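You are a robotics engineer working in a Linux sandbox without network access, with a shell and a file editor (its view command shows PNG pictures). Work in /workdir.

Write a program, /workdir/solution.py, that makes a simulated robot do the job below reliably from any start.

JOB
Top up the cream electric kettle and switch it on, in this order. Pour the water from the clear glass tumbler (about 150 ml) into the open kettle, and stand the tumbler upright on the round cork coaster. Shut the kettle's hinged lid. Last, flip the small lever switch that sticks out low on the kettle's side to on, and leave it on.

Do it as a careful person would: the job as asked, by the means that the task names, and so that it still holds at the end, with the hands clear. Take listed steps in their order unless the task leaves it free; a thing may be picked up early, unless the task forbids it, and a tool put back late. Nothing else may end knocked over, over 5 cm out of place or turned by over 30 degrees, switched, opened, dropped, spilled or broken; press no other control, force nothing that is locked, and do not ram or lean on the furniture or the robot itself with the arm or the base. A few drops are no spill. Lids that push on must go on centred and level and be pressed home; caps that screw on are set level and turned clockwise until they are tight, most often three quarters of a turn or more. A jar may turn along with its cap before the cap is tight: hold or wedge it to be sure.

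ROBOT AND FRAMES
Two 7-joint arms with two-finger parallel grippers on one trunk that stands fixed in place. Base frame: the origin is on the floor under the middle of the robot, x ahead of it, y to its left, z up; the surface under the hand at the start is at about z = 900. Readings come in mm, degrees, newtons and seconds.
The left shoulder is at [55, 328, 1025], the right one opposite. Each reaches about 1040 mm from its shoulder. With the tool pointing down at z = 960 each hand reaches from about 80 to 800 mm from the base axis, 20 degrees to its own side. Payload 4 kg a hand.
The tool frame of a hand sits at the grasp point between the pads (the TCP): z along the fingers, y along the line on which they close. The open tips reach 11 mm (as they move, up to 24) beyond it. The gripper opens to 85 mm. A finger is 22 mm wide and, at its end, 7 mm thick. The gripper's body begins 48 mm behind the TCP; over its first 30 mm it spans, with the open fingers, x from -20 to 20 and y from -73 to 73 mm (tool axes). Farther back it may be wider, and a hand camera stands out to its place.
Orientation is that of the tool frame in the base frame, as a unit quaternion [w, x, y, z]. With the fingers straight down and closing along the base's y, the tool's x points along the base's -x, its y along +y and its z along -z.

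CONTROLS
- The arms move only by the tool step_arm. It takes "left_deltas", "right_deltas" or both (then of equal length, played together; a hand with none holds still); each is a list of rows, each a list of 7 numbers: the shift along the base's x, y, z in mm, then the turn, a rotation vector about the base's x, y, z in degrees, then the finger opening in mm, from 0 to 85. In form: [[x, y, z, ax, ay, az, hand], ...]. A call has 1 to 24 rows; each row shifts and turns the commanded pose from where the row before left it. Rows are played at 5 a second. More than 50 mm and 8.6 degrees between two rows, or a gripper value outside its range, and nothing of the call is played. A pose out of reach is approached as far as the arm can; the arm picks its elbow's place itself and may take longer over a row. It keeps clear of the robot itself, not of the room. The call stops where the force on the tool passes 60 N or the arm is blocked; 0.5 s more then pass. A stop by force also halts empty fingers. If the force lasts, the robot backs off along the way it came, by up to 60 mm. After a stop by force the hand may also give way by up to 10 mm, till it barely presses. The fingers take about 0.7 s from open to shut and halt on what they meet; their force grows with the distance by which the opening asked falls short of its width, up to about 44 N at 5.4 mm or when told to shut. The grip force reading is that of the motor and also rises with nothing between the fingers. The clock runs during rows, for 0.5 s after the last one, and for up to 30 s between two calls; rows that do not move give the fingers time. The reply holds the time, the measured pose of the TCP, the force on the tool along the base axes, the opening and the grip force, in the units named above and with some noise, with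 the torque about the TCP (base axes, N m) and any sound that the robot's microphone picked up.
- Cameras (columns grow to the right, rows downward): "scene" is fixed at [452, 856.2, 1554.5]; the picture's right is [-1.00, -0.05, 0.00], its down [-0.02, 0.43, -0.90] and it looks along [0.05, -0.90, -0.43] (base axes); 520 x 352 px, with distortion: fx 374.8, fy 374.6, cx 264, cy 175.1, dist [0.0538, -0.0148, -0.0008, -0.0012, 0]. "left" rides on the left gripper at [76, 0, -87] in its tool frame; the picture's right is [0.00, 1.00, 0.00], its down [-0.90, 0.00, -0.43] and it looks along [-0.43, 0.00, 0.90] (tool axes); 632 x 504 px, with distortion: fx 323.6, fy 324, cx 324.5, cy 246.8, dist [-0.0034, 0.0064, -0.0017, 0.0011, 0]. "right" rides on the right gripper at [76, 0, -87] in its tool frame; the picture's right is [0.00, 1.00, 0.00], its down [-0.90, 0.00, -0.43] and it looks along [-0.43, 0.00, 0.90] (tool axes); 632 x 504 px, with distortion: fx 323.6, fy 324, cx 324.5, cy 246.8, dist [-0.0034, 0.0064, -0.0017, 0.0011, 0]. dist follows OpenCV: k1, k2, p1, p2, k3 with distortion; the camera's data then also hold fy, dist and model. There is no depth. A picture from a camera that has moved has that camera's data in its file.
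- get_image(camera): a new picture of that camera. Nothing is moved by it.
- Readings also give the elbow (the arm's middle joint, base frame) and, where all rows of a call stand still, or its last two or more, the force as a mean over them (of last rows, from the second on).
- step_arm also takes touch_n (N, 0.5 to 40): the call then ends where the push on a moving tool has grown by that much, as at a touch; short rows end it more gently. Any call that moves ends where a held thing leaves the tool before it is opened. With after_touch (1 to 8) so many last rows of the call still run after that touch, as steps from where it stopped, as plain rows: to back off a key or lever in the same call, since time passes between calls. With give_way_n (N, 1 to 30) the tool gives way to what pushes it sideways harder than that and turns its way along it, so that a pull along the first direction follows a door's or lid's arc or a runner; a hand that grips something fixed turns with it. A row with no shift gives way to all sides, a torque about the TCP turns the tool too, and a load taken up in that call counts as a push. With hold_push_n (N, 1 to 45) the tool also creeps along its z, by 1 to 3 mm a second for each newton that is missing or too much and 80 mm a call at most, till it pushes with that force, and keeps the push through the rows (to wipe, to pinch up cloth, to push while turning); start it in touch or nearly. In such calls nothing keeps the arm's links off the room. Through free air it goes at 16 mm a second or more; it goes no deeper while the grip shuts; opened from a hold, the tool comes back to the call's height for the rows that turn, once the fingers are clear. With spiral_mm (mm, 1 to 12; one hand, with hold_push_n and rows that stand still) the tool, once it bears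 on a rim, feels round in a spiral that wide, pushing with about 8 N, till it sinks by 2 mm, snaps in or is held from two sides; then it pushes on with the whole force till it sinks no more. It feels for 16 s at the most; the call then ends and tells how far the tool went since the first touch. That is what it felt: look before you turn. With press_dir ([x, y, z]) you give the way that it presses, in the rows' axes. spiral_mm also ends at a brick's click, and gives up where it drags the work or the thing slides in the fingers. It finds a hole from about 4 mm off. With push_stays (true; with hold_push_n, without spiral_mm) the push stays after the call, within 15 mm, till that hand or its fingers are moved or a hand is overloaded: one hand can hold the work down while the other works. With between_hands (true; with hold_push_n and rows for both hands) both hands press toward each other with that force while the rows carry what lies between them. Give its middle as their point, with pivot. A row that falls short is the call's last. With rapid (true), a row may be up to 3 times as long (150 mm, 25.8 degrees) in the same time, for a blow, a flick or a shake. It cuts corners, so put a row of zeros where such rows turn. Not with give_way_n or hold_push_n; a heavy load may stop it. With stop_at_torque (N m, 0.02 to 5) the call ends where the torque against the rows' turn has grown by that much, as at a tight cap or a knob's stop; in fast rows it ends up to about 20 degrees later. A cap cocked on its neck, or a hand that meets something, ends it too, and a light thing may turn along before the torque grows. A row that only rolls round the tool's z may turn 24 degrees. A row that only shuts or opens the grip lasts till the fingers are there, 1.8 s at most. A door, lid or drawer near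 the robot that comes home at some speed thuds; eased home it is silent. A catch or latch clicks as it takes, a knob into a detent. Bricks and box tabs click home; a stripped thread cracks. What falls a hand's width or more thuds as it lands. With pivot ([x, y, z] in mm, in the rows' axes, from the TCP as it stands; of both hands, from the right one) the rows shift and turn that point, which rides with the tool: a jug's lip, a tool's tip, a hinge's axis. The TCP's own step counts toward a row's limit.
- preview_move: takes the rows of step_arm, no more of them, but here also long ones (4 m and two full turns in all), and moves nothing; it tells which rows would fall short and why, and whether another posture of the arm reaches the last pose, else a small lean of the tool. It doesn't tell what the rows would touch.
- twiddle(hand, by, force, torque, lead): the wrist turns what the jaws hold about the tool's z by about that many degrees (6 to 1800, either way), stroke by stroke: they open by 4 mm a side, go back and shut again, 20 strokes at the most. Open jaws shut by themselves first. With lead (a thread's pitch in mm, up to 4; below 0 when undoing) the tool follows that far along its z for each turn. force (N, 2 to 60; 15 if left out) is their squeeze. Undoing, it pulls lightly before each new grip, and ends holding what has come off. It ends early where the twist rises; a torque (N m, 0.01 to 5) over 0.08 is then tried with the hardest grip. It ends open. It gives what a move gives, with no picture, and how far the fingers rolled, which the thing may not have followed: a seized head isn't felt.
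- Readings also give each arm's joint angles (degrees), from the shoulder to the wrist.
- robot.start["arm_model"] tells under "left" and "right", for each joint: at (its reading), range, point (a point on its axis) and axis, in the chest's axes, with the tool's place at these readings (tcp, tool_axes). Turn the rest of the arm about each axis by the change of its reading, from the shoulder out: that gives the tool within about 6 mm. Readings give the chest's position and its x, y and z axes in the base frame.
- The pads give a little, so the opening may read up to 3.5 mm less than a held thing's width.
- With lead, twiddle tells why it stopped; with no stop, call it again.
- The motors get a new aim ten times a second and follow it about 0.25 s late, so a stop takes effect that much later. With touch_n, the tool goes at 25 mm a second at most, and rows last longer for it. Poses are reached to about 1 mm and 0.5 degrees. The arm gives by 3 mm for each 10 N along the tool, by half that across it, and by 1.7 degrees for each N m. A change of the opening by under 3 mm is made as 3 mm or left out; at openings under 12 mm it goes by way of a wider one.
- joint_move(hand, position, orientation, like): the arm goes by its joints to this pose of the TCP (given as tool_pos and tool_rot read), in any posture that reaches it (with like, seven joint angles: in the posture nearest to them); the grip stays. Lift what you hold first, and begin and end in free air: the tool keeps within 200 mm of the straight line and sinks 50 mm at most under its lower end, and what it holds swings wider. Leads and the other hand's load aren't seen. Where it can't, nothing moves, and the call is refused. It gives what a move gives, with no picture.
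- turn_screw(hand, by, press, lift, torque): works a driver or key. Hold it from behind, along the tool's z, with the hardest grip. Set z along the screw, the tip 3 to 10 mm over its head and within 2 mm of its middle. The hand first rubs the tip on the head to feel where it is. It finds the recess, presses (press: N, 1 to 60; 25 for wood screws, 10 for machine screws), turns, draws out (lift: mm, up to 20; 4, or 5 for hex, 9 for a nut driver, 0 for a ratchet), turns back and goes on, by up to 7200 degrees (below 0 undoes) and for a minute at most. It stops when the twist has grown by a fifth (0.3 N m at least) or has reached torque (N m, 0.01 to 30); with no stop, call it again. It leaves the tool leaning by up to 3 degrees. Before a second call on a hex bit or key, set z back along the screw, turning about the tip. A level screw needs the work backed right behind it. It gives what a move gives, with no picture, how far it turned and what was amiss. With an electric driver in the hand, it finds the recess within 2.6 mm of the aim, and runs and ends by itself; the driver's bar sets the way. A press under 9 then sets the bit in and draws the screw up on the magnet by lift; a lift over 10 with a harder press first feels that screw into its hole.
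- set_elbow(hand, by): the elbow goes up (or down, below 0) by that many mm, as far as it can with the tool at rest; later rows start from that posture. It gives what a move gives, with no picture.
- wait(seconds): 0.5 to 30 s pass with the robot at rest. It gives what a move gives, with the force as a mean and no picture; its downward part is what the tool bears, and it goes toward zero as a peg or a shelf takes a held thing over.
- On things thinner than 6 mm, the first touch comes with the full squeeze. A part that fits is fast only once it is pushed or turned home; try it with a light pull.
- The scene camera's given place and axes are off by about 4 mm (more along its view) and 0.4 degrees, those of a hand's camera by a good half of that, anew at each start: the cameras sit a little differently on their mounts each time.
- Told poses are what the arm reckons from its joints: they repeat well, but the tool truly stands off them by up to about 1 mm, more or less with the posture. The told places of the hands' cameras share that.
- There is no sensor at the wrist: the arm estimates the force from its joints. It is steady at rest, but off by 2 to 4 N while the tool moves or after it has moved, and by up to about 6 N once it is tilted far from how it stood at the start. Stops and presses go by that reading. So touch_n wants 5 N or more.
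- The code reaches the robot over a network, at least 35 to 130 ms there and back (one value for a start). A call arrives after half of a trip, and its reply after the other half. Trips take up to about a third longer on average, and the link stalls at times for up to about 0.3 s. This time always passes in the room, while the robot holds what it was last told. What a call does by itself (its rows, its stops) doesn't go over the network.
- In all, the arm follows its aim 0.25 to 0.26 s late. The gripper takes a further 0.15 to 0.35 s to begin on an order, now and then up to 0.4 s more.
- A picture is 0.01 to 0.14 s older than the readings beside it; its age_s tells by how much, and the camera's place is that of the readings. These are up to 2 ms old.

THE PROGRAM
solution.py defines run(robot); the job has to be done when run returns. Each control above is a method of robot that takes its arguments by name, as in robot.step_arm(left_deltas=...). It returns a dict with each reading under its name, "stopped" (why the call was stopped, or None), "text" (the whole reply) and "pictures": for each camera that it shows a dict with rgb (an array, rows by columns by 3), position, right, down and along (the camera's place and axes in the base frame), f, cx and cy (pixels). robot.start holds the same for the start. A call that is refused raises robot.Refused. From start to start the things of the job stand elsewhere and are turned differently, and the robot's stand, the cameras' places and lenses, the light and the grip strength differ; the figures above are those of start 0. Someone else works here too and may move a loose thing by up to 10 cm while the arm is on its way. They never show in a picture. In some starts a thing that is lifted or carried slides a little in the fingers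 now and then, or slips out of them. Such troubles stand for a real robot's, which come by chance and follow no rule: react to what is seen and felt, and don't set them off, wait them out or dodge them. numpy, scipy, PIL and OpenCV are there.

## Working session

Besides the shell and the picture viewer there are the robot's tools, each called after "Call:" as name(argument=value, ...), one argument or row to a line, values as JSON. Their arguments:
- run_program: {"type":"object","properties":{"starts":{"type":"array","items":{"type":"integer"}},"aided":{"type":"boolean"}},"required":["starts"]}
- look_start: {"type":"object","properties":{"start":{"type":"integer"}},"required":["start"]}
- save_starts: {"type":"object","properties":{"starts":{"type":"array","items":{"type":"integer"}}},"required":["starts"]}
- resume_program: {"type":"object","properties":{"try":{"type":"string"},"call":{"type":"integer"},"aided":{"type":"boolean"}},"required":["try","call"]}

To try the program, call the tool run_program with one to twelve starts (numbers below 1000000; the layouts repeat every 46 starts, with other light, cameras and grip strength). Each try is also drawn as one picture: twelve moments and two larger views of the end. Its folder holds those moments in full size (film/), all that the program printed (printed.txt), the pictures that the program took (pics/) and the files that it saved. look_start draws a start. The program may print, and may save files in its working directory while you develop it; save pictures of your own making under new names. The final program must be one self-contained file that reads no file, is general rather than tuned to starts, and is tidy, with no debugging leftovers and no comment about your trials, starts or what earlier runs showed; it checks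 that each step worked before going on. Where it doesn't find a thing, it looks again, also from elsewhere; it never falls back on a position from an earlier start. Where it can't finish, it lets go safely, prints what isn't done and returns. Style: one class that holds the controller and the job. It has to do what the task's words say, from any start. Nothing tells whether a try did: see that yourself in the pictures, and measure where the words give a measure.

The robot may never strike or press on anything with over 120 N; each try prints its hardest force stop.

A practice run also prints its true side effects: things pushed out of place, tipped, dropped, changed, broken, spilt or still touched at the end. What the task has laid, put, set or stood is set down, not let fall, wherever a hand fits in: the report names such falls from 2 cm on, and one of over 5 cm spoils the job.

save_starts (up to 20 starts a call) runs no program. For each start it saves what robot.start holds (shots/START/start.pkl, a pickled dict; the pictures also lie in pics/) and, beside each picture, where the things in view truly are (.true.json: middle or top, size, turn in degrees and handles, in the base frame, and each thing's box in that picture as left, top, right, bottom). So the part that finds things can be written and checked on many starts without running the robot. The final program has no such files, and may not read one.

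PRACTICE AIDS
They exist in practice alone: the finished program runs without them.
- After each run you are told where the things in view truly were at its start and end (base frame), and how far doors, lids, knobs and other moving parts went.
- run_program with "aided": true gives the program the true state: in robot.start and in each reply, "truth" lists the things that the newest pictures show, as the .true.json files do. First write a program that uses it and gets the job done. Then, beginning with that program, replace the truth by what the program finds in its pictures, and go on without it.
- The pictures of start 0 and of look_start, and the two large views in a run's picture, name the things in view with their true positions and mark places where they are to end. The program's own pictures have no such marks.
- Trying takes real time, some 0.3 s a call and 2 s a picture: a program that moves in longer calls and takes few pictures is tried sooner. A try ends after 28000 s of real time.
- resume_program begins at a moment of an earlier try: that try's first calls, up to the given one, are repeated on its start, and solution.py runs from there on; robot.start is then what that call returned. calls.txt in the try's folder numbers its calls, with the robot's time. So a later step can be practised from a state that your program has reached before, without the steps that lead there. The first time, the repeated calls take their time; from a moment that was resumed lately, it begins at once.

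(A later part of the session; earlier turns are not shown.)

Call:
run_program(
  starts=[3,4,7,9,10,11,12,14,15,16,17,18],
  aided=true,
)

```text
start 3: the program ran to its end; ended at 189 s after 92 calls; force stops 0; side effects: none; picture: runs/010_start3/film.png
truly, at the start (base frame, mm): tumbler middle [305.0, -217.0, 946.0], turned -121.0 degrees; electric kettle middle [746.0, -140.0, 1014.0], turned -140.0 degrees; coaster top [297.0, 58.0, 906.0], turned -123.0 degrees; kettle lid middle [729.0, -155.0, 1172.0], turned to 82.0 degrees (shut 0.0, open 82.0); kettle switch middle [665.0, -82.0, 938.0], turned to 0.0 degrees (shut 0.0, open 14.0); sponge middle [570.0, 335.0, 916.0]; teacup middle [575.0, 200.0, 931.0], turned -70.0 degrees; blue cloth middle [614.0, -339.0, 901.0], its own corners [[509.0, -255.0, 902.0], [526.0, -442.0, 902.0], [714.0, -416.0, 901.0], [693.0, -232.0, 902.0]], 95% lying open; coaster middle [297.0, 58.0, 903.0], turned -123.0 degrees; teacup middle [570.0, 70.0, 931.0], turned -120.0 degrees; creased tissue middle [667.0, 496.0, 902.0], its own corners [[617.0, 549.0, 903.0], [626.0, 437.0, 900.0], [718.0, 443.0, 902.0], [711.0, 554.0, 902.0]], 100% lying open; dip dish middle [705.0, 220.0, 915.0], turned -90.0 degrees; teaspoon middle [720.0, 330.0, 907.0], turned -20.0 degrees
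truly, at the end (base frame, mm): tumbler middle [296.0, 56.0, 952.0], turned -134.0 degrees; electric kettle middle [746.0, -140.0, 1014.0], turned -140.0 degrees; coaster top [297.0, 58.0, 906.0], turned -123.0 degrees; kettle lid middle [768.0, -123.0, 1115.0], turned to -0.0 degrees (shut 0.0, open 82.0); kettle switch middle [667.0, -82.0, 928.0], turned to 14.0 degrees (shut 0.0, open 14.0); teacup middle [570.0, 70.0, 931.0], turned -120.0 degrees; teacup middle [575.0, 200.0, 931.0], turned -70.0 degrees; dip dish middle [705.0, 220.0, 915.0], turned -90.0 degrees
truly, parts that move: kettle lid turns from 0 (shut) to 82 (open) degrees: 82 at the start, -0 to 82 on the way, -0 at the end; kettle switch turns from 0 (shut) to 14 (open) degrees: 0 at the start, 0 to 14 on the way, 14 at the end; kitchen scale tare button slides from 0 (shut) to 2 (open) mm: -0 at the start, -0 to -0 on the way, -0 at the end

start 4: the program ran to its end; ended at 197 s after 98 calls; force stops 0; side effects: none; picture: runs/010_start4/film.png
truly, at the start (base frame, mm): tumbler middle [420.0, -119.0, 946.0], turned 10.0 degrees; electric kettle middle [746.0, -140.0, 1014.0], turned -140.0 degrees; coaster top [290.0, 315.0, 906.0], turned -164.0 degrees; kettle lid middle [729.0, -155.0, 1172.0], turned to 82.0 degrees (shut 0.0, open 82.0); kettle switch middle [665.0, -82.0, 938.0], turned to 0.0 degrees (shut 0.0, open 14.0); coaster middle [290.0, 315.0, 903.0], turned -164.0 degrees; sponge middle [570.0, 335.0, 916.0]; teacup middle [575.0, 200.0, 931.0], turned -70.0 degrees; blue cloth middle [614.0, -339.0, 901.0], its own corners [[509.0, -255.0, 902.0], [526.0, -442.0, 902.0], [714.0, -416.0, 901.0], [693.0, -232.0, 902.0]], 95% lying open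; teacup middle [570.0, 70.0, 931.0], turned -120.0 degrees; creased tissue middle [667.0, 496.0, 902.0], its own corners [[617.0, 549.0, 903.0], [626.0, 437.0, 900.0], [718.0, 443.0, 902.0], [711.0, 554.0, 902.0]], 100% lying open; dip dish middle [705.0, 220.0, 915.0], turned -90.0 degrees; teaspoon middle [720.0, 330.0, 907.0], turned -20.0 degrees
truly, at the end (base frame, mm): tumbler middle [293.0, 312.0, 952.0], turned 16.0 degrees; electric kettle middle [746.0, -140.0, 1014.0], turned -140.0 degrees; coaster top [290.0, 315.0, 906.0], turned -164.0 degrees; kettle lid middle [768.0, -123.0, 1115.0], turned to -0.0 degrees (shut 0.0, open 82.0); kettle switch middle [667.0, -82.0, 928.0], turned to 14.0 degrees (shut 0.0, open 14.0); teacup middle [570.0, 70.0, 931.0], turned -120.0 degrees; teacup middle [575.0, 200.0, 931.0], turned -70.0 degrees; dip dish middle [705.0, 220.0, 915.0], turned -90.0 degrees
truly, parts that move: kettle lid turns from 0 (shut) to 82 (open) degrees: 82 at the start, -0 to 82 on the way, -0 at the end; kettle switch turns from 0 (shut) to 14 (open) degrees: 0 at the start, 0 to 14 on the way, 14 at the end; kitchen scale tare button slides from 0 (shut) to 2 (open) mm: -0 at the start, -0 to -0 on the way, -0 at the end

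start 7: the program ran to its end; ended at 200 s after 92 calls; force stops 0; side effects: none; picture: runs/010_start7/film.png
truly, at the start (base frame, mm): tumbler middle [289.0, 99.0, 946.0], turned -95.0 degrees; electric kettle middle [746.0, -140.0, 1014.0], turned -140.0 degrees; coaster top [326.0, -76.0, 906.0], turned -118.0 degrees; kettle lid middle [729.0, -155.0, 1172.0], turned to 82.0 degrees (shut 0.0, open 82.0); kettle switch middle [665.0, -82.0, 938.0], turned to 0.0 degrees (shut 0.0, open 14.0); blue cloth middle [614.0, -339.0, 901.0], its own corners [[509.0, -255.0, 902.0], [526.0, -442.0, 902.0], [714.0, -416.0, 901.0], [693.0, -232.0, 902.0]], 95% lying open; sponge middle [570.0, 335.0, 916.0]; teacup middle [575.0, 200.0, 931.0], turned -70.0 degrees; kitchen scale tare button middle [774.0, -420.0, 919.0], slid to -0.0 (shut 0.0, open 2.0); teacup middle [570.0, 70.0, 931.0], turned -120.0 degrees; coaster middle [326.0, -76.0, 903.0], turned -118.0 degrees; creased tissue middle [667.0, 496.0, 902.0], its own corners [[617.0, 549.0, 903.0], [626.0, 437.0, 900.0], [718.0, 443.0, 902.0], [711.0, 554.0, 902.0]], 100% lying open; kettle base middle [770.0, -120.0, 911.0], turned -140.0 degrees; dip dish middle [705.0, 220.0, 915.0], turned -90.0 degrees; kitchen scale middle [860.0, -365.0, 909.0], turned -90.0 degrees; teaspoon middle [720.0, 330.0, 907.0], turned -20.0 degrees
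truly, at the end (base frame, mm): tumbler middle [322.0, -74.0, 952.0], turned -98.0 degrees; electric kettle middle [746.0, -140.0, 1014.0], turned -140.0 degrees; coaster top [326.0, -76.0, 906.0], turned -118.0 degrees; kettle lid middle [768.0, -123.0, 1115.0], turned to -0.0 degrees (shut 0.0, open 82.0); kettle switch middle [667.0, -82.0, 928.0], turned to 14.0 degrees (shut 0.0, open 14.0); teacup middle [570.0, 70.0, 931.0], turned -120.0 degrees; teacup middle [575.0, 200.0, 931.0], turned -70.0 degrees; dip dish middle [705.0, 220.0, 915.0], turned -90.0 degrees
truly, parts that move: kettle lid turns from 0 (shut) to 82 (open) degrees: 82 at the start, -0 to 82 on the way, -0 at the end; kettle switch turns from 0 (shut) to 14 (open) degrees: 0 at the start, 0 to 14 on the way, 14 at the end; kitchen scale tare button slides from 0 (shut) to 2 (open) mm: -0 at the start, -0 to -0 on the way, -0 at the end

start 9: the program ran to its end; ended at 195 s after 90 calls; force stops 0; side effects: none; picture: runs/010_start9/film.png
truly, at the start (base frame, mm): tumbler middle [380.0, -203.0, 946.0], turned 60.0 degrees; electric kettle middle [796.0, -190.0, 1014.0], turned -140.0 degrees; coaster top [413.0, 131.0, 906.0], turned -2.0 degrees; kettle lid middle [779.0, -205.0, 1172.0], turned to 82.0 degrees (shut 0.0, open 82.0); kettle switch middle [715.0, -132.0, 938.0], turned to 0.0 degrees (shut 0.0, open 14.0); coaster middle [413.0, 131.0, 903.0], turned -2.0 degrees; sponge middle [620.0, 285.0, 916.0]; teacup middle [625.0, 150.0, 931.0], turned -70.0 degrees; blue cloth middle [664.0, -389.0, 901.0], its own corners [[559.0, -305.0, 902.0], [576.0, -492.0, 902.0], [764.0, -466.0, 901.0], [743.0, -282.0, 902.0]], 95% lying open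; creased tissue middle [717.0, 446.0, 902.0], its own corners [[667.0, 499.0, 903.0], [676.0, 387.0, 900.0], [768.0, 393.0, 902.0], [761.0, 504.0, 902.0]], 100% lying open; teacup middle [620.0, 20.0, 931.0], turned -120.0 degrees
truly, at the end (base frame, mm): tumbler middle [415.0, 123.0, 952.0], turned 67.0 degrees; electric kettle middle [796.0, -190.0, 1014.0], turned -140.0 degrees; coaster top [413.0, 131.0, 906.0], turned -2.0 degrees; kettle lid middle [818.0, -173.0, 1115.0], turned to -0.0 degrees (shut 0.0, open 82.0); kettle switch middle [717.0, -132.0, 928.0], turned to 14.0 degrees (shut 0.0, open 14.0); teacup middle [620.0, 20.0, 931.0], turned -120.0 degrees; teacup middle [625.0, 150.0, 931.0], turned -70.0 degrees; coaster middle [413.0, 131.0, 903.0], turned -2.0 degrees; dip dish middle [755.0, 170.0, 915.0], turned -90.0 degrees
truly, parts that move: kettle lid turns from 0 (shut) to 82 (open) degrees: 82 at the start, -0 to 82 on the way, -0 at the end; kettle switch turns from 0 (shut) to 14 (open) degrees: 0 at the start, 0 to 14 on the way, 14 at the end; kitchen scale tare button slides from 0 (shut) to 2 (open) mm: -0 at the start, -0 to -0 on the way, -0 at the end

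start 10: the program ran to its end; ended at 190 s after 92 calls; force stops 0; side effects: none; picture: runs/010_start10/film.png
truly, at the start (base frame, mm): tumbler middle [291.0, -52.0, 946.0], turned -72.0 degrees; electric kettle middle [746.0, -140.0, 1014.0], turned -140.0 degrees; coaster top [281.0, 132.0, 906.0], turned -83.0 degrees; kettle lid middle [729.0, -155.0, 1172.0], turned to 82.0 degrees (shut 0.0, open 82.0); kettle switch middle [665.0, -82.0, 938.0], turned to 0.0 degrees (shut 0.0, open 14.0); blue cloth middle [614.0, -339.0, 901.0], its own corners [[509.0, -255.0, 902.0], [526.0, -442.0, 902.0], [714.0, -416.0, 901.0], [693.0, -232.0, 902.0]], 95% lying open; sponge middle [570.0, 335.0, 916.0]; teacup middle [575.0, 200.0, 931.0], turned -70.0 degrees; coaster middle [281.0, 132.0, 903.0], turned -83.0 degrees; kitchen scale tare button middle [774.0, -420.0, 919.0], slid to -0.0 (shut 0.0, open 2.0); teacup middle [570.0, 70.0, 931.0], turned -120.0 degrees; creased tissue middle [667.0, 496.0, 902.0], its own corners [[617.0, 549.0, 903.0], [626.0, 437.0, 900.0], [718.0, 443.0, 902.0], [711.0, 554.0, 902.0]], 100% lying open; kettle base middle [770.0, -120.0, 911.0], turned -140.0 degrees; dip dish middle [705.0, 220.0, 915.0], turned -90.0 degrees; kitchen scale middle [860.0, -365.0, 909.0], turned -90.0 degrees; teaspoon middle [720.0, 330.0, 907.0], turned -20.0 degrees
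truly, at the end (base frame, mm): tumbler middle [278.0, 131.0, 952.0], turned -77.0 degrees; electric kettle middle [746.0, -140.0, 1014.0], turned -140.0 degrees; coaster top [281.0, 132.0, 906.0], turned -84.0 degrees; kettle lid middle [768.0, -123.0, 1115.0], turned to -0.0 degrees (shut 0.0, open 82.0); kettle switch middle [667.0, -82.0, 928.0], turned to 14.0 degrees (shut 0.0, open 14.0); teacup middle [570.0, 70.0, 931.0], turned -120.0 degrees; teacup middle [575.0, 200.0, 931.0], turned -70.0 degrees; dip dish middle [705.0, 220.0, 915.0], turned -90.0 degrees
truly, parts that move: kettle lid turns from 0 (shut) to 82 (open) degrees: 82 at the start, -0 to 82 on the way, -0 at the end; kettle switch turns from 0 (shut) to 14 (open) degrees: 0 at the start, 0 to 14 on the way, 14 at the end; kitchen scale tare button slides from 0 (shut) to 2 (open) mm: -0 at the start, -0 to -0 on the way, -0 at the end

start 11: the program ran to its end; ended at 235 s after 124 calls; force stops 0; side effects: none; picture: runs/010_start11/film.png
truly, at the start (base frame, mm): tumbler middle [297.0, 115.0, 946.0], turned 5.0 degrees; electric kettle middle [746.0, -140.0, 1014.0], turned -140.0 degrees; coaster top [306.0, 264.0, 906.0], turned -45.0 degrees; kettle lid middle [729.0, -155.0, 1172.0], turned to 82.0 degrees (shut 0.0, open 82.0); kettle switch middle [665.0, -82.0, 938.0], turned to 0.0 degrees (shut 0.0, open 14.0); coaster middle [306.0, 264.0, 903.0], turned -45.0 degrees; blue cloth middle [614.0, -339.0, 901.0], its own corners [[509.0, -255.0, 902.0], [526.0, -442.0, 902.0], [714.0, -416.0, 901.0], [693.0, -232.0, 902.0]], 95% lying open; sponge middle [570.0, 335.0, 916.0]; teacup middle [575.0, 200.0, 931.0], turned -70.0 degrees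; kitchen scale tare button middle [774.0, -420.0, 919.0], slid to -0.0 (shut 0.0, open 2.0); teacup middle [570.0, 70.0, 931.0], turned -120.0 degrees; creased tissue middle [667.0, 496.0, 902.0], its own corners [[617.0, 549.0, 903.0], [626.0, 437.0, 900.0], [718.0, 443.0, 902.0], [711.0, 554.0, 902.0]], 100% lying open; kettle base middle [770.0, -120.0, 911.0], turned -140.0 degrees; dip dish middle [705.0, 220.0, 915.0], turned -90.0 degrees; kitchen scale middle [860.0, -365.0, 909.0], turned -90.0 degrees; teaspoon middle [720.0, 330.0, 907.0], turned -20.0 degrees
truly, at the end (base frame, mm): tumbler middle [305.0, 259.0, 952.0], turned 16.0 degrees; electric kettle middle [746.0, -140.0, 1014.0], turned -140.0 degrees; coaster top [306.0, 264.0, 906.0], turned -45.0 degrees; kettle lid middle [768.0, -123.0, 1115.0], turned to -0.0 degrees (shut 0.0, open 82.0); kettle switch middle [667.0, -82.0, 928.0], turned to 14.0 degrees (shut 0.0, open 14.0); teacup middle [570.0, 70.0, 931.0], turned -120.0 degrees; teacup middle [575.0, 200.0, 931.0], turned -70.0 degrees; dip dish middle [705.0, 220.0, 915.0], turned -90.0 degrees
truly, parts that move: kettle lid turns from 0 (shut) to 82 (open) degrees: 82 at the start, -0 to 82 on the way, -0 at the end; kettle switch turns from 0 (shut) to 14 (open) degrees: 0 at the start, 0 to 14 on the way, 14 at the end; kitchen scale tare button slides from 0 (shut) to 2 (open) mm: -0 at the start, -0 to -0 on the way, -0 at the end

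start 12: the program ran to its end; ended at 192 s after 91 calls; force stops 0; side effects: none; picture: runs/010_start12/film.png
truly, at the start (base frame, mm): tumbler middle [548.0, -146.0, 946.0], turned 82.0 degrees; electric kettle middle [746.0, -190.0, 1014.0], turned -140.0 degrees; coaster top [327.0, 147.0, 906.0], turned -49.0 degrees; kettle lid middle [729.0, -205.0, 1172.0], turned to 82.0 degrees (shut 0.0, open 82.0); kettle switch middle [665.0, -132.0, 938.0], turned to 0.0 degrees (shut 0.0, open 14.0); sponge middle [570.0, 285.0, 916.0]; coaster middle [327.0, 147.0, 903.0], turned -49.0 degrees; teacup middle [575.0, 150.0, 931.0], turned -70.0 degrees; blue cloth middle [614.0, -389.0, 901.0], its own corners [[509.0, -305.0, 902.0], [526.0, -492.0, 902.0], [714.0, -466.0, 901.0], [693.0, -282.0, 902.0]], 95% lying open; creased tissue middle [667.0, 446.0, 902.0], its own corners [[617.0, 499.0, 903.0], [626.0, 387.0, 900.0], [718.0, 393.0, 902.0], [711.0, 504.0, 902.0]], 100% lying open; teacup middle [570.0, 20.0, 931.0], turned -120.0 degrees; dip dish middle [705.0, 170.0, 915.0], turned -90.0 degrees; teaspoon middle [720.0, 280.0, 907.0], turned -20.0 degrees
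truly, at the end (base frame, mm): tumbler middle [327.0, 145.0, 952.0], turned 43.0 degrees; electric kettle middle [746.0, -190.0, 1014.0], turned -140.0 degrees; coaster top [327.0, 147.0, 906.0], turned -49.0 degrees; kettle lid middle [768.0, -173.0, 1115.0], turned to -0.0 degrees (shut 0.0, open 82.0); kettle switch middle [667.0, -132.0, 928.0], turned to 14.0 degrees (shut 0.0, open 14.0); teacup middle [570.0, 20.0, 931.0], turned -120.0 degrees; teacup middle [575.0, 150.0, 931.0], turned -70.0 degrees; dip dish middle [705.0, 170.0, 915.0], turned -90.0 degrees
truly, parts that move: kettle lid turns from 0 (shut) to 82 (open) degrees: 82 at the start, -0 to 82 on the way, -0 at the end; kettle switch turns from 0 (shut) to 14 (open) degrees: 0 at the start, 0 to 14 on the way, 14 at the end; kitchen scale tare button slides from 0 (shut) to 2 (open) mm: -0 at the start, -0 to -0 on the way, -0 at the end

start 14: the program ran to its end; ended at 194 s after 91 calls; force stops 0; side effects: none; picture: runs/010_start14/film.png
truly, at the start (base frame, mm): tumbler middle [282.0, -26.0, 946.0], turned -124.0 degrees; electric kettle middle [746.0, -140.0, 1014.0], turned -140.0 degrees; coaster top [371.0, 155.0, 906.0], turned -101.0 degrees; kettle lid middle [729.0, -155.0, 1172.0], turned to 82.0 degrees (shut 0.0, open 82.0); kettle switch middle [665.0, -82.0, 938.0], turned to 0.0 degrees (shut 0.0, open 14.0); blue cloth middle [614.0, -339.0, 901.0], its own corners [[509.0, -255.0, 902.0], [526.0, -442.0, 902.0], [714.0, -416.0, 901.0], [693.0, -232.0, 902.0]], 95% lying open; coaster middle [371.0, 155.0, 903.0], turned -101.0 degrees; sponge middle [570.0, 335.0, 916.0]; teacup middle [575.0, 200.0, 931.0], turned -70.0 degrees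; kitchen scale tare button middle [774.0, -420.0, 919.0], slid to -0.0 (shut 0.0, open 2.0); teacup middle [570.0, 70.0, 931.0], turned -120.0 degrees; creased tissue middle [667.0, 496.0, 902.0], its own corners [[617.0, 549.0, 903.0], [626.0, 437.0, 900.0], [718.0, 443.0, 902.0], [711.0, 554.0, 902.0]], 100% lying open; kettle base middle [770.0, -120.0, 911.0], turned -140.0 degrees; dip dish middle [705.0, 220.0, 915.0], turned -90.0 degrees; kitchen scale middle [860.0, -365.0, 909.0], turned -90.0 degrees; teaspoon middle [720.0, 330.0, 907.0], turned -20.0 degrees
truly, at the end (base frame, mm): tumbler middle [373.0, 155.0, 952.0], turned -108.0 degrees; electric kettle middle [746.0, -140.0, 1014.0], turned -140.0 degrees; coaster top [371.0, 155.0, 906.0], turned -101.0 degrees; kettle lid middle [768.0, -123.0, 1115.0], turned to -0.0 degrees (shut 0.0, open 82.0); kettle switch middle [667.0, -82.0, 928.0], turned to 14.0 degrees (shut 0.0, open 14.0); teacup middle [570.0, 70.0, 931.0], turned -120.0 degrees; teacup middle [575.0, 200.0, 931.0], turned -70.0 degrees; dip dish middle [705.0, 220.0, 915.0], turned -90.0 degrees; coaster middle [371.0, 155.0, 903.0], turned -101.0 degrees
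truly, parts that move: kettle lid turns from 0 (shut) to 82 (open) degrees: 82 at the start, -0 to 82 on the way, -0 at the end; kettle switch turns from 0 (shut) to 14 (open) degrees: 0 at the start, 0 to 14 on the way, 14 at the end; kitchen scale tare button slides from 0 (shut) to 2 (open) mm: -0 at the start, -0 to -0 on the way, -0 at the end

start 15: the program ran to its end; ended at 191 s after 92 calls; force stops 0; side effects: none; picture: runs/010_start15/film.png
truly, at the start (base frame, mm): tumbler middle [393.0, -220.0, 946.0], turned -128.0 degrees; electric kettle middle [746.0, -140.0, 1014.0], turned -140.0 degrees; coaster top [324.0, 131.0, 906.0], turned -95.0 degrees; kettle lid middle [729.0, -155.0, 1172.0], turned to 82.0 degrees (shut 0.0, open 82.0); kettle switch middle [665.0, -82.0, 938.0], turned to 0.0 degrees (shut 0.0, open 14.0); sponge middle [570.0, 335.0, 916.0]; coaster middle [324.0, 131.0, 903.0], turned -95.0 degrees; teacup middle [575.0, 200.0, 931.0], turned -70.0 degrees; blue cloth middle [614.0, -339.0, 901.0], its own corners [[509.0, -255.0, 902.0], [526.0, -442.0, 902.0], [714.0, -416.0, 901.0], [693.0, -232.0, 902.0]], 95% lying open; teacup middle [570.0, 70.0, 931.0], turned -120.0 degrees; creased tissue middle [667.0, 496.0, 902.0], its own corners [[617.0, 549.0, 903.0], [626.0, 437.0, 900.0], [718.0, 443.0, 902.0], [711.0, 554.0, 902.0]], 100% lying open; dip dish middle [705.0, 220.0, 915.0], turned -90.0 degrees; teaspoon middle [720.0, 330.0, 907.0], turned -20.0 degrees
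truly, at the end (base frame, mm): tumbler middle [324.0, 130.0, 952.0], turned -149.0 degrees; electric kettle middle [746.0, -140.0, 1014.0], turned -140.0 degrees; coaster top [324.0, 131.0, 906.0], turned -95.0 degrees; kettle lid middle [768.0, -123.0, 1115.0], turned to -0.0 degrees (shut 0.0, open 82.0); kettle switch middle [667.0, -82.0, 928.0], turned to 14.0 degrees (shut 0.0, open 14.0); teacup middle [570.0, 70.0, 931.0], turned -120.0 degrees; teacup middle [575.0, 200.0, 931.0], turned -70.0 degrees; dip dish middle [705.0, 220.0, 915.0], turned -90.0 degrees
truly, parts that move: kettle lid turns from 0 (shut) to 82 (open) degrees: 82 at the start, -0 to 82 on the way, -0 at the end; kettle switch turns from 0 (shut) to 14 (open) degrees: 0 at the start, 0 to 14 on the way, 14 at the end; kitchen scale tare button slides from 0 (shut) to 2 (open) mm: -0 at the start, -0 to -0 on the way, -0 at the end

start 16: the program ran to its end; ended at 184 s after 90 calls; force stops 0; side effects: none; picture: runs/010_start16/film.png
truly, at the start (base frame, mm): tumbler middle [416.0, -156.0, 946.0], turned 132.0 degrees; electric kettle middle [746.0, -140.0, 1014.0], turned -140.0 degrees; coaster top [351.0, 126.0, 906.0], turned 130.0 degrees; kettle lid middle [729.0, -155.0, 1172.0], turned to 82.0 degrees (shut 0.0, open 82.0); kettle switch middle [665.0, -82.0, 938.0], turned to 0.0 degrees (shut 0.0, open 14.0); sponge middle [570.0, 335.0, 916.0]; coaster middle [351.0, 126.0, 903.0], turned 130.0 degrees; teacup middle [575.0, 200.0, 931.0], turned -70.0 degrees; blue cloth middle [614.0, -339.0, 901.0], its own corners [[509.0, -255.0, 902.0], [526.0, -442.0, 902.0], [714.0, -416.0, 901.0], [693.0, -232.0, 902.0]], 95% lying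 open; teacup middle [570.0, 70.0, 931.0], turned -120.0 degrees; creased tissue middle [667.0, 496.0, 902.0], its own corners [[617.0, 549.0, 903.0], [626.0, 437.0, 900.0], [718.0, 443.0, 902.0], [711.0, 554.0, 902.0]], 100% lying open; dip dish middle [705.0, 220.0, 915.0], turned -90.0 degrees; teaspoon middle [720.0, 330.0, 907.0], turned -20.0 degrees
truly, at the end (base frame, mm): tumbler middle [351.0, 119.0, 952.0], turned 111.0 degrees; electric kettle middle [746.0, -140.0, 1014.0], turned -140.0 degrees; coaster top [351.0, 126.0, 906.0], turned 130.0 degrees; kettle lid middle [768.0, -123.0, 1115.0], turned to -0.0 degrees (shut 0.0, open 82.0); kettle switch middle [667.0, -82.0, 928.0], turned to 14.0 degrees (shut 0.0, open 14.0); teacup middle [570.0, 70.0, 931.0], turned -120.0 degrees; teacup middle [575.0, 200.0, 931.0], turned -70.0 degrees; dip dish middle [705.0, 220.0, 915.0], turned -90.0 degrees
truly, parts that move: kettle lid turns from 0 (shut) to 82 (open) degrees: 82 at the start, -0 to 82 on the way, -0 at the end; kettle switch turns from 0 (shut) to 14 (open) degrees: 0 at the start, 0 to 14 on the way, 14 at the end; kitchen scale tare button slides from 0 (shut) to 2 (open) mm: -0 at the start, -0 to -0 on the way, -0 at the end

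start 17: the program ran to its end; ended at 191 s after 89 calls; force stops 0; side effects: none; picture: runs/010_start17/film.png
truly, at the start (base frame, mm): tumbler middle [513.0, -76.0, 946.0], turned 76.0 degrees; electric kettle middle [746.0, -140.0, 1014.0], turned -140.0 degrees; coaster top [308.0, 227.0, 906.0], turned -75.0 degrees; kettle lid middle [729.0, -155.0, 1172.0], turned to 82.0 degrees (shut 0.0, open 82.0); kettle switch middle [665.0, -82.0, 938.0], turned to 0.0 degrees (shut 0.0, open 14.0); blue cloth middle [614.0, -339.0, 901.0], its own corners [[509.0, -255.0, 902.0], [526.0, -442.0, 902.0], [714.0, -416.0, 901.0], [693.0, -232.0, 902.0]], 95% lying open; coaster middle [308.0, 227.0, 903.0], turned -75.0 degrees; sponge middle [570.0, 335.0, 916.0]; teacup middle [575.0, 200.0, 931.0], turned -70.0 degrees; kitchen scale tare button middle [774.0, -420.0, 919.0], slid to -0.0 (shut 0.0, open 2.0); teacup middle [570.0, 70.0, 931.0], turned -120.0 degrees; creased tissue middle [667.0, 496.0, 902.0], its own corners [[617.0, 549.0, 903.0], [626.0, 437.0, 900.0], [718.0, 443.0, 902.0], [711.0, 554.0, 902.0]], 100% lying open; kettle base middle [770.0, -120.0, 911.0], turned -140.0 degrees; dip dish middle [705.0, 220.0, 915.0], turned -90.0 degrees; kitchen scale middle [860.0, -365.0, 909.0], turned -90.0 degrees; teaspoon middle [720.0, 330.0, 907.0], turned -20.0 degrees
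truly, at the end (base frame, mm): tumbler middle [306.0, 226.0, 952.0], turned 46.0 degrees; electric kettle middle [746.0, -140.0, 1014.0], turned -140.0 degrees; coaster top [308.0, 227.0, 906.0], turned -75.0 degrees; kettle lid middle [768.0, -123.0, 1115.0], turned to -0.0 degrees (shut 0.0, open 82.0); kettle switch middle [667.0, -82.0, 928.0], turned to 14.0 degrees (shut 0.0, open 14.0); teacup middle [570.0, 70.0, 931.0], turned -120.0 degrees; teacup middle [575.0, 200.0, 931.0], turned -70.0 degrees; dip dish middle [705.0, 220.0, 915.0], turned -90.0 degrees
truly, parts that move: kettle lid turns from 0 (shut) to 82 (open) degrees: 82 at the start, -0 to 82 on the way, -0 at the end; kettle switch turns from 0 (shut) to 14 (open) degrees: 0 at the start, 0 to 14 on the way, 14 at the end; kitchen scale tare button slides from 0 (shut) to 2 (open) mm: -0 at the start, -0 to -0 on the way, -0 at the end

start 18: the program ran to its end; ended at 191 s after 90 calls; force stops 0; side effects: none; picture: runs/010_start18/film.png
truly, at the start (base frame, mm): tumbler middle [354.0, -181.0, 946.0], turned -14.0 degrees; electric kettle middle [746.0, -190.0, 1014.0], turned -140.0 degrees; coaster top [436.0, 96.0, 906.0], turned 173.0 degrees; kettle lid middle [729.0, -205.0, 1172.0], turned to 82.0 degrees (shut 0.0, open 82.0); kettle switch middle [665.0, -132.0, 938.0], turned to 0.0 degrees (shut 0.0, open 14.0); blue cloth middle [614.0, -389.0, 901.0], its own corners [[509.0, -305.0, 902.0], [526.0, -492.0, 902.0], [714.0, -466.0, 901.0], [693.0, -282.0, 902.0]], 95% lying open; sponge middle [570.0, 285.0, 916.0]; teacup middle [575.0, 150.0, 931.0], turned -70.0 degrees; coaster middle [436.0, 96.0, 903.0], turned 173.0 degrees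; kitchen scale tare button middle [774.0, -470.0, 919.0], slid to -0.0 (shut 0.0, open 2.0); kettle base middle [770.0, -170.0, 911.0], turned -140.0 degrees; creased tissue middle [667.0, 446.0, 902.0], its own corners [[617.0, 499.0, 903.0], [626.0, 387.0, 900.0], [718.0, 393.0, 902.0], [711.0, 504.0, 902.0]], 100% lying open; teacup middle [570.0, 20.0, 931.0], turned -120.0 degrees; kitchen scale middle [860.0, -415.0, 909.0], turned -90.0 degrees; dip dish middle [705.0, 170.0, 915.0], turned -90.0 degrees; teaspoon middle [720.0, 280.0, 907.0], turned -20.0 degrees
truly, at the end (base frame, mm): tumbler middle [436.0, 97.0, 952.0], turned -1.0 degrees; electric kettle middle [746.0, -190.0, 1014.0], turned -140.0 degrees; coaster top [436.0, 96.0, 906.0], turned 173.0 degrees; kettle lid middle [768.0, -173.0, 1115.0], turned to -0.0 degrees (shut 0.0, open 82.0); kettle switch middle [667.0, -132.0, 928.0], turned to 14.0 degrees (shut 0.0, open 14.0); teacup middle [570.0, 20.0, 931.0], turned -120.0 degrees; teacup middle [575.0, 150.0, 931.0], turned -70.0 degrees; coaster middle [436.0, 96.0, 903.0], turned 173.0 degrees; dip dish middle [705.0, 170.0, 915.0], turned -90.0 degrees
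truly, parts that move: kettle lid turns from 0 (shut) to 82 (open) degrees: 82 at the start, -0 to 82 on the way, -0 at the end; kettle switch turns from 0 (shut) to 14 (open) degrees: 0 at the start, 0 to 14 on the way, 14 at the end; kitchen scale tare button slides from 0 (shut) to 2 (open) mm: -0 at the start, -0 to -0 on the way, -0 at the end
```

```bash
cd /workdir; python3 dev/rep.py 010
```

```text
== runs/010_start3 done 4 ['cpu 33']
  rate [-0 -2] 0.46 [-0 -2] 0.45 | glass [0 3] 0.83 [0 2] 0.88 [0 2] 0.85 [0 3] 0.92 [1 2] 0.68
  coaster [-0 0] 0.86 [-0 1] 0.83 [ -8 -239] 0.16 | [0 -0] 0.88 [0 2] 0.93 | head -97 -> -97 -108 -> -108
  kettle [0 3] 0.2 0.75 0.57 [4 -1] 112.2 0.71 0.37 | held min 0.37 grips [48 -1 0 0] [43 3 -1 -2] [52 7 -1 0] [57 5 -1 1] | bend 22.0 109.0 q5 151.0 q7 151.0 elbow 1286 lamp ['True']
== runs/010_start4 done 4 ['cpu 35']
  rate [1 -1] 0.45 [1 -2] 0.45 | glass [2 0] 0.80 [2 0] 0.84 [2 -0] 0.83 [2 -1] 0.80 [2 1] 0.75
  coaster [3 -1] 0.54 [ -3 -317] 0.18 [469 -450] 0.00 [2 -2] 0.36 [2 -2] 0.73 | [2 -3] 0.79 [2 -1] 0.91 | head -83 -> -83 -79 -> -79
  kettle [4 -1] 0.1 0.70 0.51 [2 -3] 113.7 0.78 0.36 | held min 0.67 grips [48 1 0 0] | bend 23.0 111.0 q5 152.0 q7 151.0 elbow 1279 lamp ['True']
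== runs/010_start7 done 4 ['cpu 34']
  rate [-0 0] 0.48 | glass [-1 1] 0.73 [-2 4] 0.70 [-1 4] 0.76 [-1 4] 0.70 [-1 1] 0.78
  coaster [1 -1] 0.83 [-0 -0] 0.87 [-1 -1] 0.61 | [-1 0] 0.85 [-1 0] 0.94 | head -107 -> -107 -99 -> -99
  kettle [-0 1] 0.7 0.79 0.61 [3 4] 112.7 0.71 0.36 | held min 0.64 grips [45 6 -2 3] | bend 22.0 108.0 q5 151.0 q7 152.0 elbow 1284 lamp ['True']
== runs/010_start9 done 4 ['cpu 34']
  rate [1 -3] 0.89 [-100 -199] 0.09 | glass [2 4] 0.89 [1 4] 0.92 [1 4] 0.81 [1 5] 0.83 [2 4] 0.84
  coaster [0 -3] 0.84 [4 -2] 0.43 [-125 -417] 0.17 | [2 -1] 0.84 [1 3] 0.92 | head -86 -> -86 -81 -> -81
  kettle [5 -1] 0.2 0.77 0.56 [2 4] 129.8 0.78 0.19 | held min 0.78 grips [47 -1 0 0] | bend 24.0 108.0 q5 149.0 q7 155.0 elbow 1220 lamp ['True']
== runs/010_start10 done 4 ['cpu 37']
  rate [-2 3] 0.75 [-2 4] 0.74 | glass [-1 1] 0.71 [-1 1] 0.83 [-1 1] 0.92 [-1 0] 0.77 [0 1] 0.77
  coaster [-1 1] 0.92 [-1 -0] 0.70 [473 -264] 0.00 | [-2 1] 0.88 [-2 1] 0.95 | head -106 -> -106 -108 -> -108
  kettle [-0 -2] 0.2 0.79 0.63 [0 -3] 112.8 0.77 0.38 | held min 0.82 grips [48 1 0 0] | bend 22.0 108.0 q5 152.0 q7 153.0 elbow 1284 lamp ['True']
== runs/010_start11 done 4 ['cpu 36']
  rate [1 0] 0.35 | glass [1 2] 0.73 [1 4] 0.69 [1 2] 0.70 [-0 3] 0.70 [2 3] 0.76 [1 5] 0.69 [0 4] 0.66 [1 4] 0.67 [0 3] 0.85
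  coaster [2 -1] 0.66 [1 2] 0.78 [-14 -514] 0.15 | [1 0] 0.76 [1 2] 0.90 | head -105 -> -105 -105 -> -105 -105 -> -105 -86 -> -86
  kettle [1 3] 0.6 0.76 0.59 [-3 -1] 112.5 0.75 0.37 | held min 0.29 grips [14 -6 -0 -4] [7 -5 1 5] [25 -2 0 -3] [19 -2 0 -3] | bend 20.0 114.0 q5 151.0 q7 152.0 elbow 1295 lamp ['True']
== runs/010_start12 done 4 ['cpu 36']
  rate [-2 -3] 1.28 [1 -6] 1.28 | glass [1 -3] 0.93 [2 -4] 0.82 [2 -4] 0.80 [2 -4] 0.79 [-1 -5] 0.93
  coaster [2 -4] 0.88 [-3 -6] 0.33 [428 -337] 0.00 | [-1 -5] 0.81 [-1 -4] 0.89 | head -66 -> -58 -97 -> -97
  kettle [3 -3] 0.9 0.81 0.65 [1 -2] 118.2 0.75 0.17 | held min 0.81 grips [48 -1 0 0] | bend 17.0 108.0 q5 155.0 q7 160.0 elbow 1265 lamp ['True']
== runs/010_start14 done 4 ['cpu 37']
  rate [3 1] 0.79 [3 1] 0.78 | glass [1 -2] 0.74 [1 -2] 0.84 [1 -1] 0.85 [0 -2] 0.76 [1 -1] 0.88
  coaster [3 2] 0.92 [3 -1] 0.59 [385 -285] 0.00 | [2 -1] 0.85 [1 -1] 0.92 | head -107 -> -107 -87 -> -87
  kettle [2 2] 1.0 0.81 0.68 [-1 -2] 112.5 0.74 0.37 | held min 0.82 grips [48 2 0 0] | bend 21.0 108.0 q5 151.0 q7 152.0 elbow 1285 lamp ['True']
== runs/010_start15 done 4 ['cpu 34']
  rate [1 -2] 1.06 | glass [1 -3] 0.92 [1 -3] 0.94 [1 -3] 0.93 [1 -4] 0.90 [-0 -6] 0.89
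  coaster [3 -2] 0.90 [1 -5] 0.36 [-33 -387] 0.18 | [1 -4] 0.84 [-0 -5] 0.91 | head -84 -> -84 -98 -> -98
  kettle [3 -3] 0.6 0.80 0.63 [-2 1] 112.5 0.79 0.42 | held min 0.79 grips [48 1 0 0] | bend 21.0 108.0 q5 152.0 q7 152.0 elbow 1282 lamp ['True']
== runs/010_start16 done 4 ['cpu 34']
  rate [-0 1] 1.13 [-0 0] 1.13 | glass [0 1] 0.93 [0 1] 0.96 [1 1] 0.91 [1 1] 0.92 [-0 3] 0.89
  coaster [-2 -0] 0.92 [0 -1] 0.44 [406 -255] 0.00 | [-0 1] 0.88 [-0 1] 0.93 | head -84 -> -84 -95 -> -95
  kettle [-0 2] 1.0 0.82 0.69 [1 -1] 111.5 0.77 0.38 | held min 0.53 grips [47 -1 0 0] | bend 22.0 108.0 q5 152.0 q7 153.0 elbow 1283 lamp ['True']
== runs/010_start17 done 4 ['cpu 34']
  rate [-3 0] 1.16 [-2 0] 1.16 | glass [-1 -0] 0.93 [-2 -0] 0.88 [-2 1] 0.90 [-2 -0] 0.81 [-1 -0] 0.85
  coaster [-2 0] 0.89 [-2 1] 0.57 [444 -357] 0.00 | [-2 0] 0.76 [-2 -1] 0.92 | head -71 -> -63 -92 -> -92
  kettle [-2 1] 0.8 0.82 0.69 [4 0] 112.9 0.79 0.37 | held min 0.82 grips [48 1 0 0] | bend 21.0 108.0 q5 152.0 q7 152.0 elbow 1284 lamp ['True']
== runs/010_start18 done 4 ['cpu 37']
  rate [-0 -1] 0.92 [-0 -1] 0.91 | glass [1 -4] 0.89 [1 -5] 0.92 [1 -5] 0.92 [1 -4] 0.85 [2 -4] 0.83
  coaster [0 0] 0.87 [0 -2] 0.84 [317 -285] 0.00 | [1 -2] 0.84 [1 -4] 0.93 | head -91 -> -91 -79 -> -79
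  kettle [0 -1] 0.8 0.82 0.62 [4 3] 119.5 0.67 0.20 | held min 0.75 grips [48 -0 0 0] | bend 17.0 108.0 q5 155.0 q7 160.0 elbow 1268 lamp ['True']
```

```bash
cd /workdir; grep -v 'fit_kettle\|spot_\|rate_' runs/010_start11/printed.txt | sed -e 's/q\[[^]]*\]//' -e 's/  */ /g' | sed -n 14,150p | cut -c1-170
```

```text
 fit_standing_glass [1. 2.] 0.73
#19 step_ t69 p[316. 187. 994.] F[ 1. -1. -1.] w85.2 e1371 
 fit_standing_glass [1. 4.] 0.69
#21 step_ t72 p[308. 158. 956.] F[ 1. -0. -1.] w85.2 e1351 in[ 3. 0. 45.] tilt0 
 fit_standing_glass [1. 2.] 0.70
#23 step_ t74 p[297. 117. 944.] F[ 2. -0. -1.] w85.2 e1346 in[ 2. -0. 1.] tilt0 
 fit_standing_glass [-0. 3.] 0.70
#25 step_ t76 p[298. 117. 945.] F[ 1. -1. -0.] w75.2 e1346 in[2. 0. 1.] tilt0 
 fit_held_glass [45. 2. -1. 3.] 0.76
#27 step_ t77 p[298. 117. 964.] F[ 1. -1. -6.] w75.2 e1362 in[2. 0. 2.] tilt0 
#28 step_ t80 p[ 298. 117. 1080.] F[ 2. -1. -6.] w77.6 e1424 in[-34. -0. 10.] tilt1 
#29 joint t81 p[ 368. 101. 1097.] F[ 1. -0. -5.] w77.6 e1433 in[-33. -0. 10.] tilt1 
#30 joint t83 p[ 439. 84. 1114.] F[ 1. -1. -4.] w77.6 e1441 in[-33. -0. 11.] tilt1 
#31 joint t85 p[ 511. 68. 1129.] F[ 2. -0. -3.] w77.6 e1444 in[-34. -0. 10.] tilt1 
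 fit_held_glass [44. 1. -1. 4.] 0.29
 fit_held_glass [11. -3. -1. -1.] 0.65
 check_grip [14. -6. -0. -4.]
#33 joint t87 p[ 613. 52. 1179.] F[ 2. -2. -4.] w77.6 e1434 in[-33. -1. 11.] tilt1 
#34 joint t89 p[ 716. 35. 1230.] F[ 0. -2. -3.] w77.6 e1410 in[-33. -1. 10.] tilt1 
 fit_held_glass [10. -3. -1. -0.] 0.70
 fit_held_glass [ 8. -2. -1. 1.] 0.73
 check_grip [14. -6. -0. -4.]
#36 step_ t92 p[ 618. 150. 1255.] F[ 2. -2. -3.] w77.6 e1440 in[-34. -0. 10.] tilt1 
#37 step_ t93 p[ 618. 149. 1255.] F[ 2. -2. -3.] w77.6 e1440 in[-34. -0. 10.] tilt1 
#38 joint t94 p[ 564. 109. 1192.] F[ 2. -3. -2.] w77.6 e1444 in[-34. -1. 11.] tilt1 
#39 joint t96 p[ 511. 68. 1130.] F[ 2. -1. -2.] w77.6 e1444 in[-34. -1. 10.] tilt1 
 clear_heading [297. 118. 900.] easy -105 -> -105
#40 joint t98 p[ 440. 85. 1113.] F[ 2. -3. -2.] w77.6 e1441 in[-35. -0. 12.] tilt1 
#41 joint t100 p[ 368. 102. 1097.] F[ 2. -3. -4.] w77.6 e1433 in[-35. -1. 12.] tilt2 
#42 joint t101 p[ 297. 118. 1080.] F[ 2. -1. -6.] w77.6 e1423 in[-36. -0. 12.] tilt2 
 fit_held_glass [10. -5. -0. -0.] 0.56
 fit_held_glass [ 5. -2. 0. 7.] 0.79
 check_grip [ 7. -5. 1. 5.]
#44 step_ t104 p[ 296. 114. 1003.] F[ 0. -1. -5.] w77.6 e1404 in[-35. -0. 12.] tilt4 
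#45 step_ t107 p[296. 113. 985.] F[ 1. -1. -4.] w77.6 e1393 in[-35. -0. 12.] tilt4 stopped in row 12 (left hand): the force on the tool changed by as much as was asked; t
#46 step_ t109 p[296. 114. 985.] F[ 1. -0. -4.] w77.6 e1393 in[-35. -0. 12.] tilt3 stopped in row 3 (left hand): the force on the tool changed by as much as was asked; th
#47 step_ t110 p[296. 114. 985.] F[ 1. -1. -0.] w85.2 e1394 in[-38. -1. 11.] tilt0 
#48 step_ t113 p[ 314. 183. 1121.] F[-0. 0. -2.] w85.2 e1432 
 clear_heading [297. 118. 900.] easy -105 -> -105
#49 joint t114 p[ 315. 188. 1080.] F[ 1. -0. -2.] w85.2 e1413 
 fit_standing_glass [2. 3.] 0.76
#51 step_ t116 p[318. 190. 994.] F[ 1. -2. 0.] w85.2 e1371 
 fit_standing_glass [1. 5.] 0.69
#53 step_ t118 p[309. 161. 956.] F[ 2. 0. -0.] w85.2 e1351 in[ 3. -0. 47.] tilt0 
 fit_standing_glass [0. 4.] 0.66
#55 step_ t121 p[298. 122. 944.] F[ 2. -0. -2.] w85.2 e1346 in[ 3. -1. 4.] tilt0 
 fit_standing_glass [1. 4.] 0.67
#57 step_ t123 p[298. 122. 945.] F[ 1. -0. -2.] w74.0 e1344 in[3. 0. 4.] tilt0 
 fit_held_glass [45. 5. -0. 2.] 0.76
#59 step_ t124 p[299. 122. 964.] F[ 1. -1. -5.] w74.0 e1360 in[ 2. -0. 4.] tilt0 
#60 step_ t126 p[ 298. 122. 1080.] F[-0. -2. -7.] w76.4 e1423 in[-20. -1. 8.] tilt4 
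#61 joint t128 p[ 369. 104. 1097.] F[ 1. -2. -4.] w76.4 e1433 in[-20. -1. 9.] tilt4 
#62 joint t130 p[ 440. 86. 1114.] F[ 1. -2. -4.] w76.4 e1441 in[-20. -1. 9.] tilt4 
#63 joint t132 p[ 510. 68. 1130.] F[ 2. -2. -3.] w76.4 e1444 in[-19. -1. 9.] tilt4 
 fit_held_glass [45. 3. -1. 1.] 0.33
 fit_held_glass [22. 2. -0. -1.] 0.84
 check_grip [25. -2. 0. -3.]
#65 joint t134 p[ 612. 53. 1174.] F[ 3. -1. -4.] w76.4 e1434 in[-19. -1. 8.] tilt4 
#66 joint t136 p[ 713. 38. 1219.] F[ 1. -2. -1.] w76.8 e1410 in[-24. -0. 10.] tilt3 
 fit_held_glass [21. 1. 0. -1.] 0.60
 fit_held_glass [17. 2. 0. -0.] 0.83
 check_grip [19. -2. 0. -3.]
#69 step_ t139 p[ 810. -75. 1204.] F[ 2. -2. -3.] w76.8 e1341 in[-23. -0. 9.] tilt3 
 fit_held_glass [18. 2. 0. -1.] 0.73
 fit_held_glass [15. 5. 1. 5.] 0.74
 check_grip [19. -2. 0. -3.]
#72 step_ t142 p[ 813. -72. 1213.] F[ 2. -3. -3.] w76.8 e1359 in[-24. -1. 9.] tilt40 
 fit_held_glass [16. 3. 0. 1.] 0.77
 fit_held_glass [16. 3. 0. 2.] 0.78
 check_grip [19. -2. 0. -3.]
#74 step_ t148 p[ 809. -92. 1205.] F[ 2. -2. -2.] w76.8 e1335 in[-24. -0. 10.] tilt81 
 fit_held_glass [18. 2. 1. -0.] 0.69
 fit_held_glass [13. 4. 2. 3.] 0.71
 check_grip [19. -2. 0. -3.]
#76 step_ t152 p[ 786. -108. 1197.] F[ 3. -3. -2.] w76.8 e1295 in[-25. -1. 10.] tilt118 
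#77 wait t154 p[ 786. -108. 1198.] F[ 3. -3. -2.] w76.8 e1295 in[-25. -0. 10.] tilt118 
 fit_held_glass [18. 1. 1. -1.] 0.86
 fit_held_glass [17. 2. 1. -1.] 0.88
 check_grip [19. -2. 0. -3.]
#79 step_ t160 p[ 811. -75. 1204.] F[ 2. -2. -2.] w76.4 e1341 in[-21. 1. 9.] tilt3 
#80 step_ t162 p[ 714. 39. 1229.] F[ 2. -3. -1.] w76.4 e1412 in[-21. 2. 9.] tilt3 
#81 step_ t163 p[ 714. 39. 1230.] F[ 2. -2. -1.] w76.4 e1411 in[-22. 2. 9.] tilt3 
#82 joint t165 p[ 613. 54. 1180.] F[ 2. -2. 0.] w76.4 e1434 in[-21. 2. 9.] tilt3 
#83 joint t166 p[ 511. 69. 1130.] F[ 3. -1. -2.] w76.4 e1444 in[-21. 1. 9.] tilt3 
Done: pour the water into the kettle
#84 joint t169 p[ 440. 171. 1124.] F[ 2. -2. -2.] w76.4 e1446 in[-21. 1. 10.] tilt12 
#85 joint t171 p[ 370. 273. 1116.] F[ 2. -3. -3.] w76.4 e1445 in[-22. 1. 9.] tilt22 
#86 joint t173 p[ 299. 376. 1110.] F[ 1. -0. -3.] w76.4 e1443 in[-21. 1. 10.] tilt32 
 fit_held_glass [18. 4. 1. 1.] 0.89
 fit_held_glass [19. 3. 0. 0.] 0.91
 check_grip [19. -2. 0. -3.]
 fit_coaster [1. 0.] 0.76 
 clear_heading [307. 264. 906.] easy -86 -> -86
#89 joint t175 p[ 303. 320. 1094.] F[ 1. 0. -2.] w76.4 e1438 in[-22. 1. 9.] tilt17 
#90 joint t177 p[ 308. 264. 1080.] F[ 1. -2. -2.] w76.4 e1423 in[-22. 2. 10.] tilt3 
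 fit_held_glass [18. 3. 1. 1.] 0.78
 fit_held_glass [19. 3. 1. 3.] 0.85
 check_grip [19. -2. 0. -3.]
#92 step_ t179 p[ 307. 263. 1019.] F[ 1. -1. -1.] w76.4 e1388 in[-22. 1. 9.] tilt2 
 fit_held_glass [18. 3. -0. 1.] 0.79
 fit_held_glass [19. 3. -0. 1.] 0.86
 check_grip [19. -2. 0. -3.]
#94 step_ t180 p[307. 263. 996.] F[ 1. -3. -2.] w76.4 e1373 in[-22. 2. 9.] tilt2 
#95 step_ t183 p[308. 263. 977.] F[-0. -0. -1.] w76.4 e1359 in[-22. 2. 10.] tilt2 stopped in row 12 (left hand): the force on the tool changed by as much as was asked; th
#96 step_ t184 p[308. 263. 976.] F[ 0. -1. 1.] w76.4 e1358 in[-22. 2. 10.] tilt2 stopped in row 3 (left hand): the force on the tool changed by as much as was asked; the 
#97 step_ t186 p[308. 263. 976.] F[-0. -1. -0.] w85.2 e1358 in[-23. 3. 10.] tilt0 
#98 step_ t189 p[ 303. 335. 1112.] F[ 1. -2. -2.] w85.2 e1414 
 fit_standing_glass [0. 3.] 0.85
 fit_coaster [1. 2.] 0.90 
Done: stand the tumbler on the coaster
#100 joint t192 p[ 389. 233. 1171.] F[ 1. -1. -1.] w85.2 e1444 
#101 joint t194 p[ 475. 132. 1231.] F[ 2. -2. -1.] w85.2 e1445 
#102 joint t197 p[ 560. 30. 1290.] F[ 2. -2. 1.] w85.2 e1442 
#105 step_ t200 p[ 560. 30. 1290.] F[ 2. -2. 0.] w0.0 e1442 
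#106 joint t202 p[ 628. -104. 1249.] F[ 1. -1. 1.] w0.0 e1421 
#107 step_ t203 p[ 671. -145. 1212.] F[ 2. -2. 3.] w0.0 e1393 
#108 step_ t210 p[ 762. -67. 1149.] F[ 2. -3. 2.] w0.0 e1366 click
#109 step_ t213 p[ 761. -67. 1140.] F[ 1. -2. 4.] w0.0 e1365 stopped in row 11 (left hand): the force on the tool changed by as much as was asked; the commanded pose now 
#110 step_ t215 p[ 761. -66. 1140.] F[ 1. -1. 5.] w0.0 e1365 stopped in row 7 (left hand): the force on the tool changed by as much as was asked; the commanded pose now l
#111 step_ t216 p[ 731. -37. 1216.] F[ 2. -2. 1.] w0.0 e1392 
Done: shut the lid
#112 joint t218 p[ 645. -3. 1253.] F[ 2. -3. 0.] w0.0 e1425 
#113 joint t219 p[ 559. 30. 1290.] F[ 2. -2. 1.] w0.0 e1442 
#116 joint t221 p[ 589. 8. 1204.] F[ 2. -1. 1.] w0.0 e1434 
#117 joint t223 p[ 618. -12. 1120.] F[ 2. -2. -0.] w0.0 e1416 
#118 step_ t226 p[656. -71. 975.] F[0. 1. 0.] w0.0 e1359 
#119 step_ t228 p[655. -71. 956.] F[ 1. -1. 2.] w0.0 e1352 click
#120 step_ t230 p[ 618. -12. 1052.] F[ 2. -2. 0.] w0.0 e1405 
 lamp_is_lit True
#122 step_ t231 p[ 619. -12. 1121.] F[ 1. -1. -0.] w0.0 e1416 
Done: switch the kettle on
#123 joint t233 p[ 589. 9. 1205.] F[ 1. -1. 1.] w0.0 e1434 
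#124 joint t234 p[ 561. 31. 1290.] F[ 1. -2. 1.] w0.0 e1442 
cpu 36
 
```

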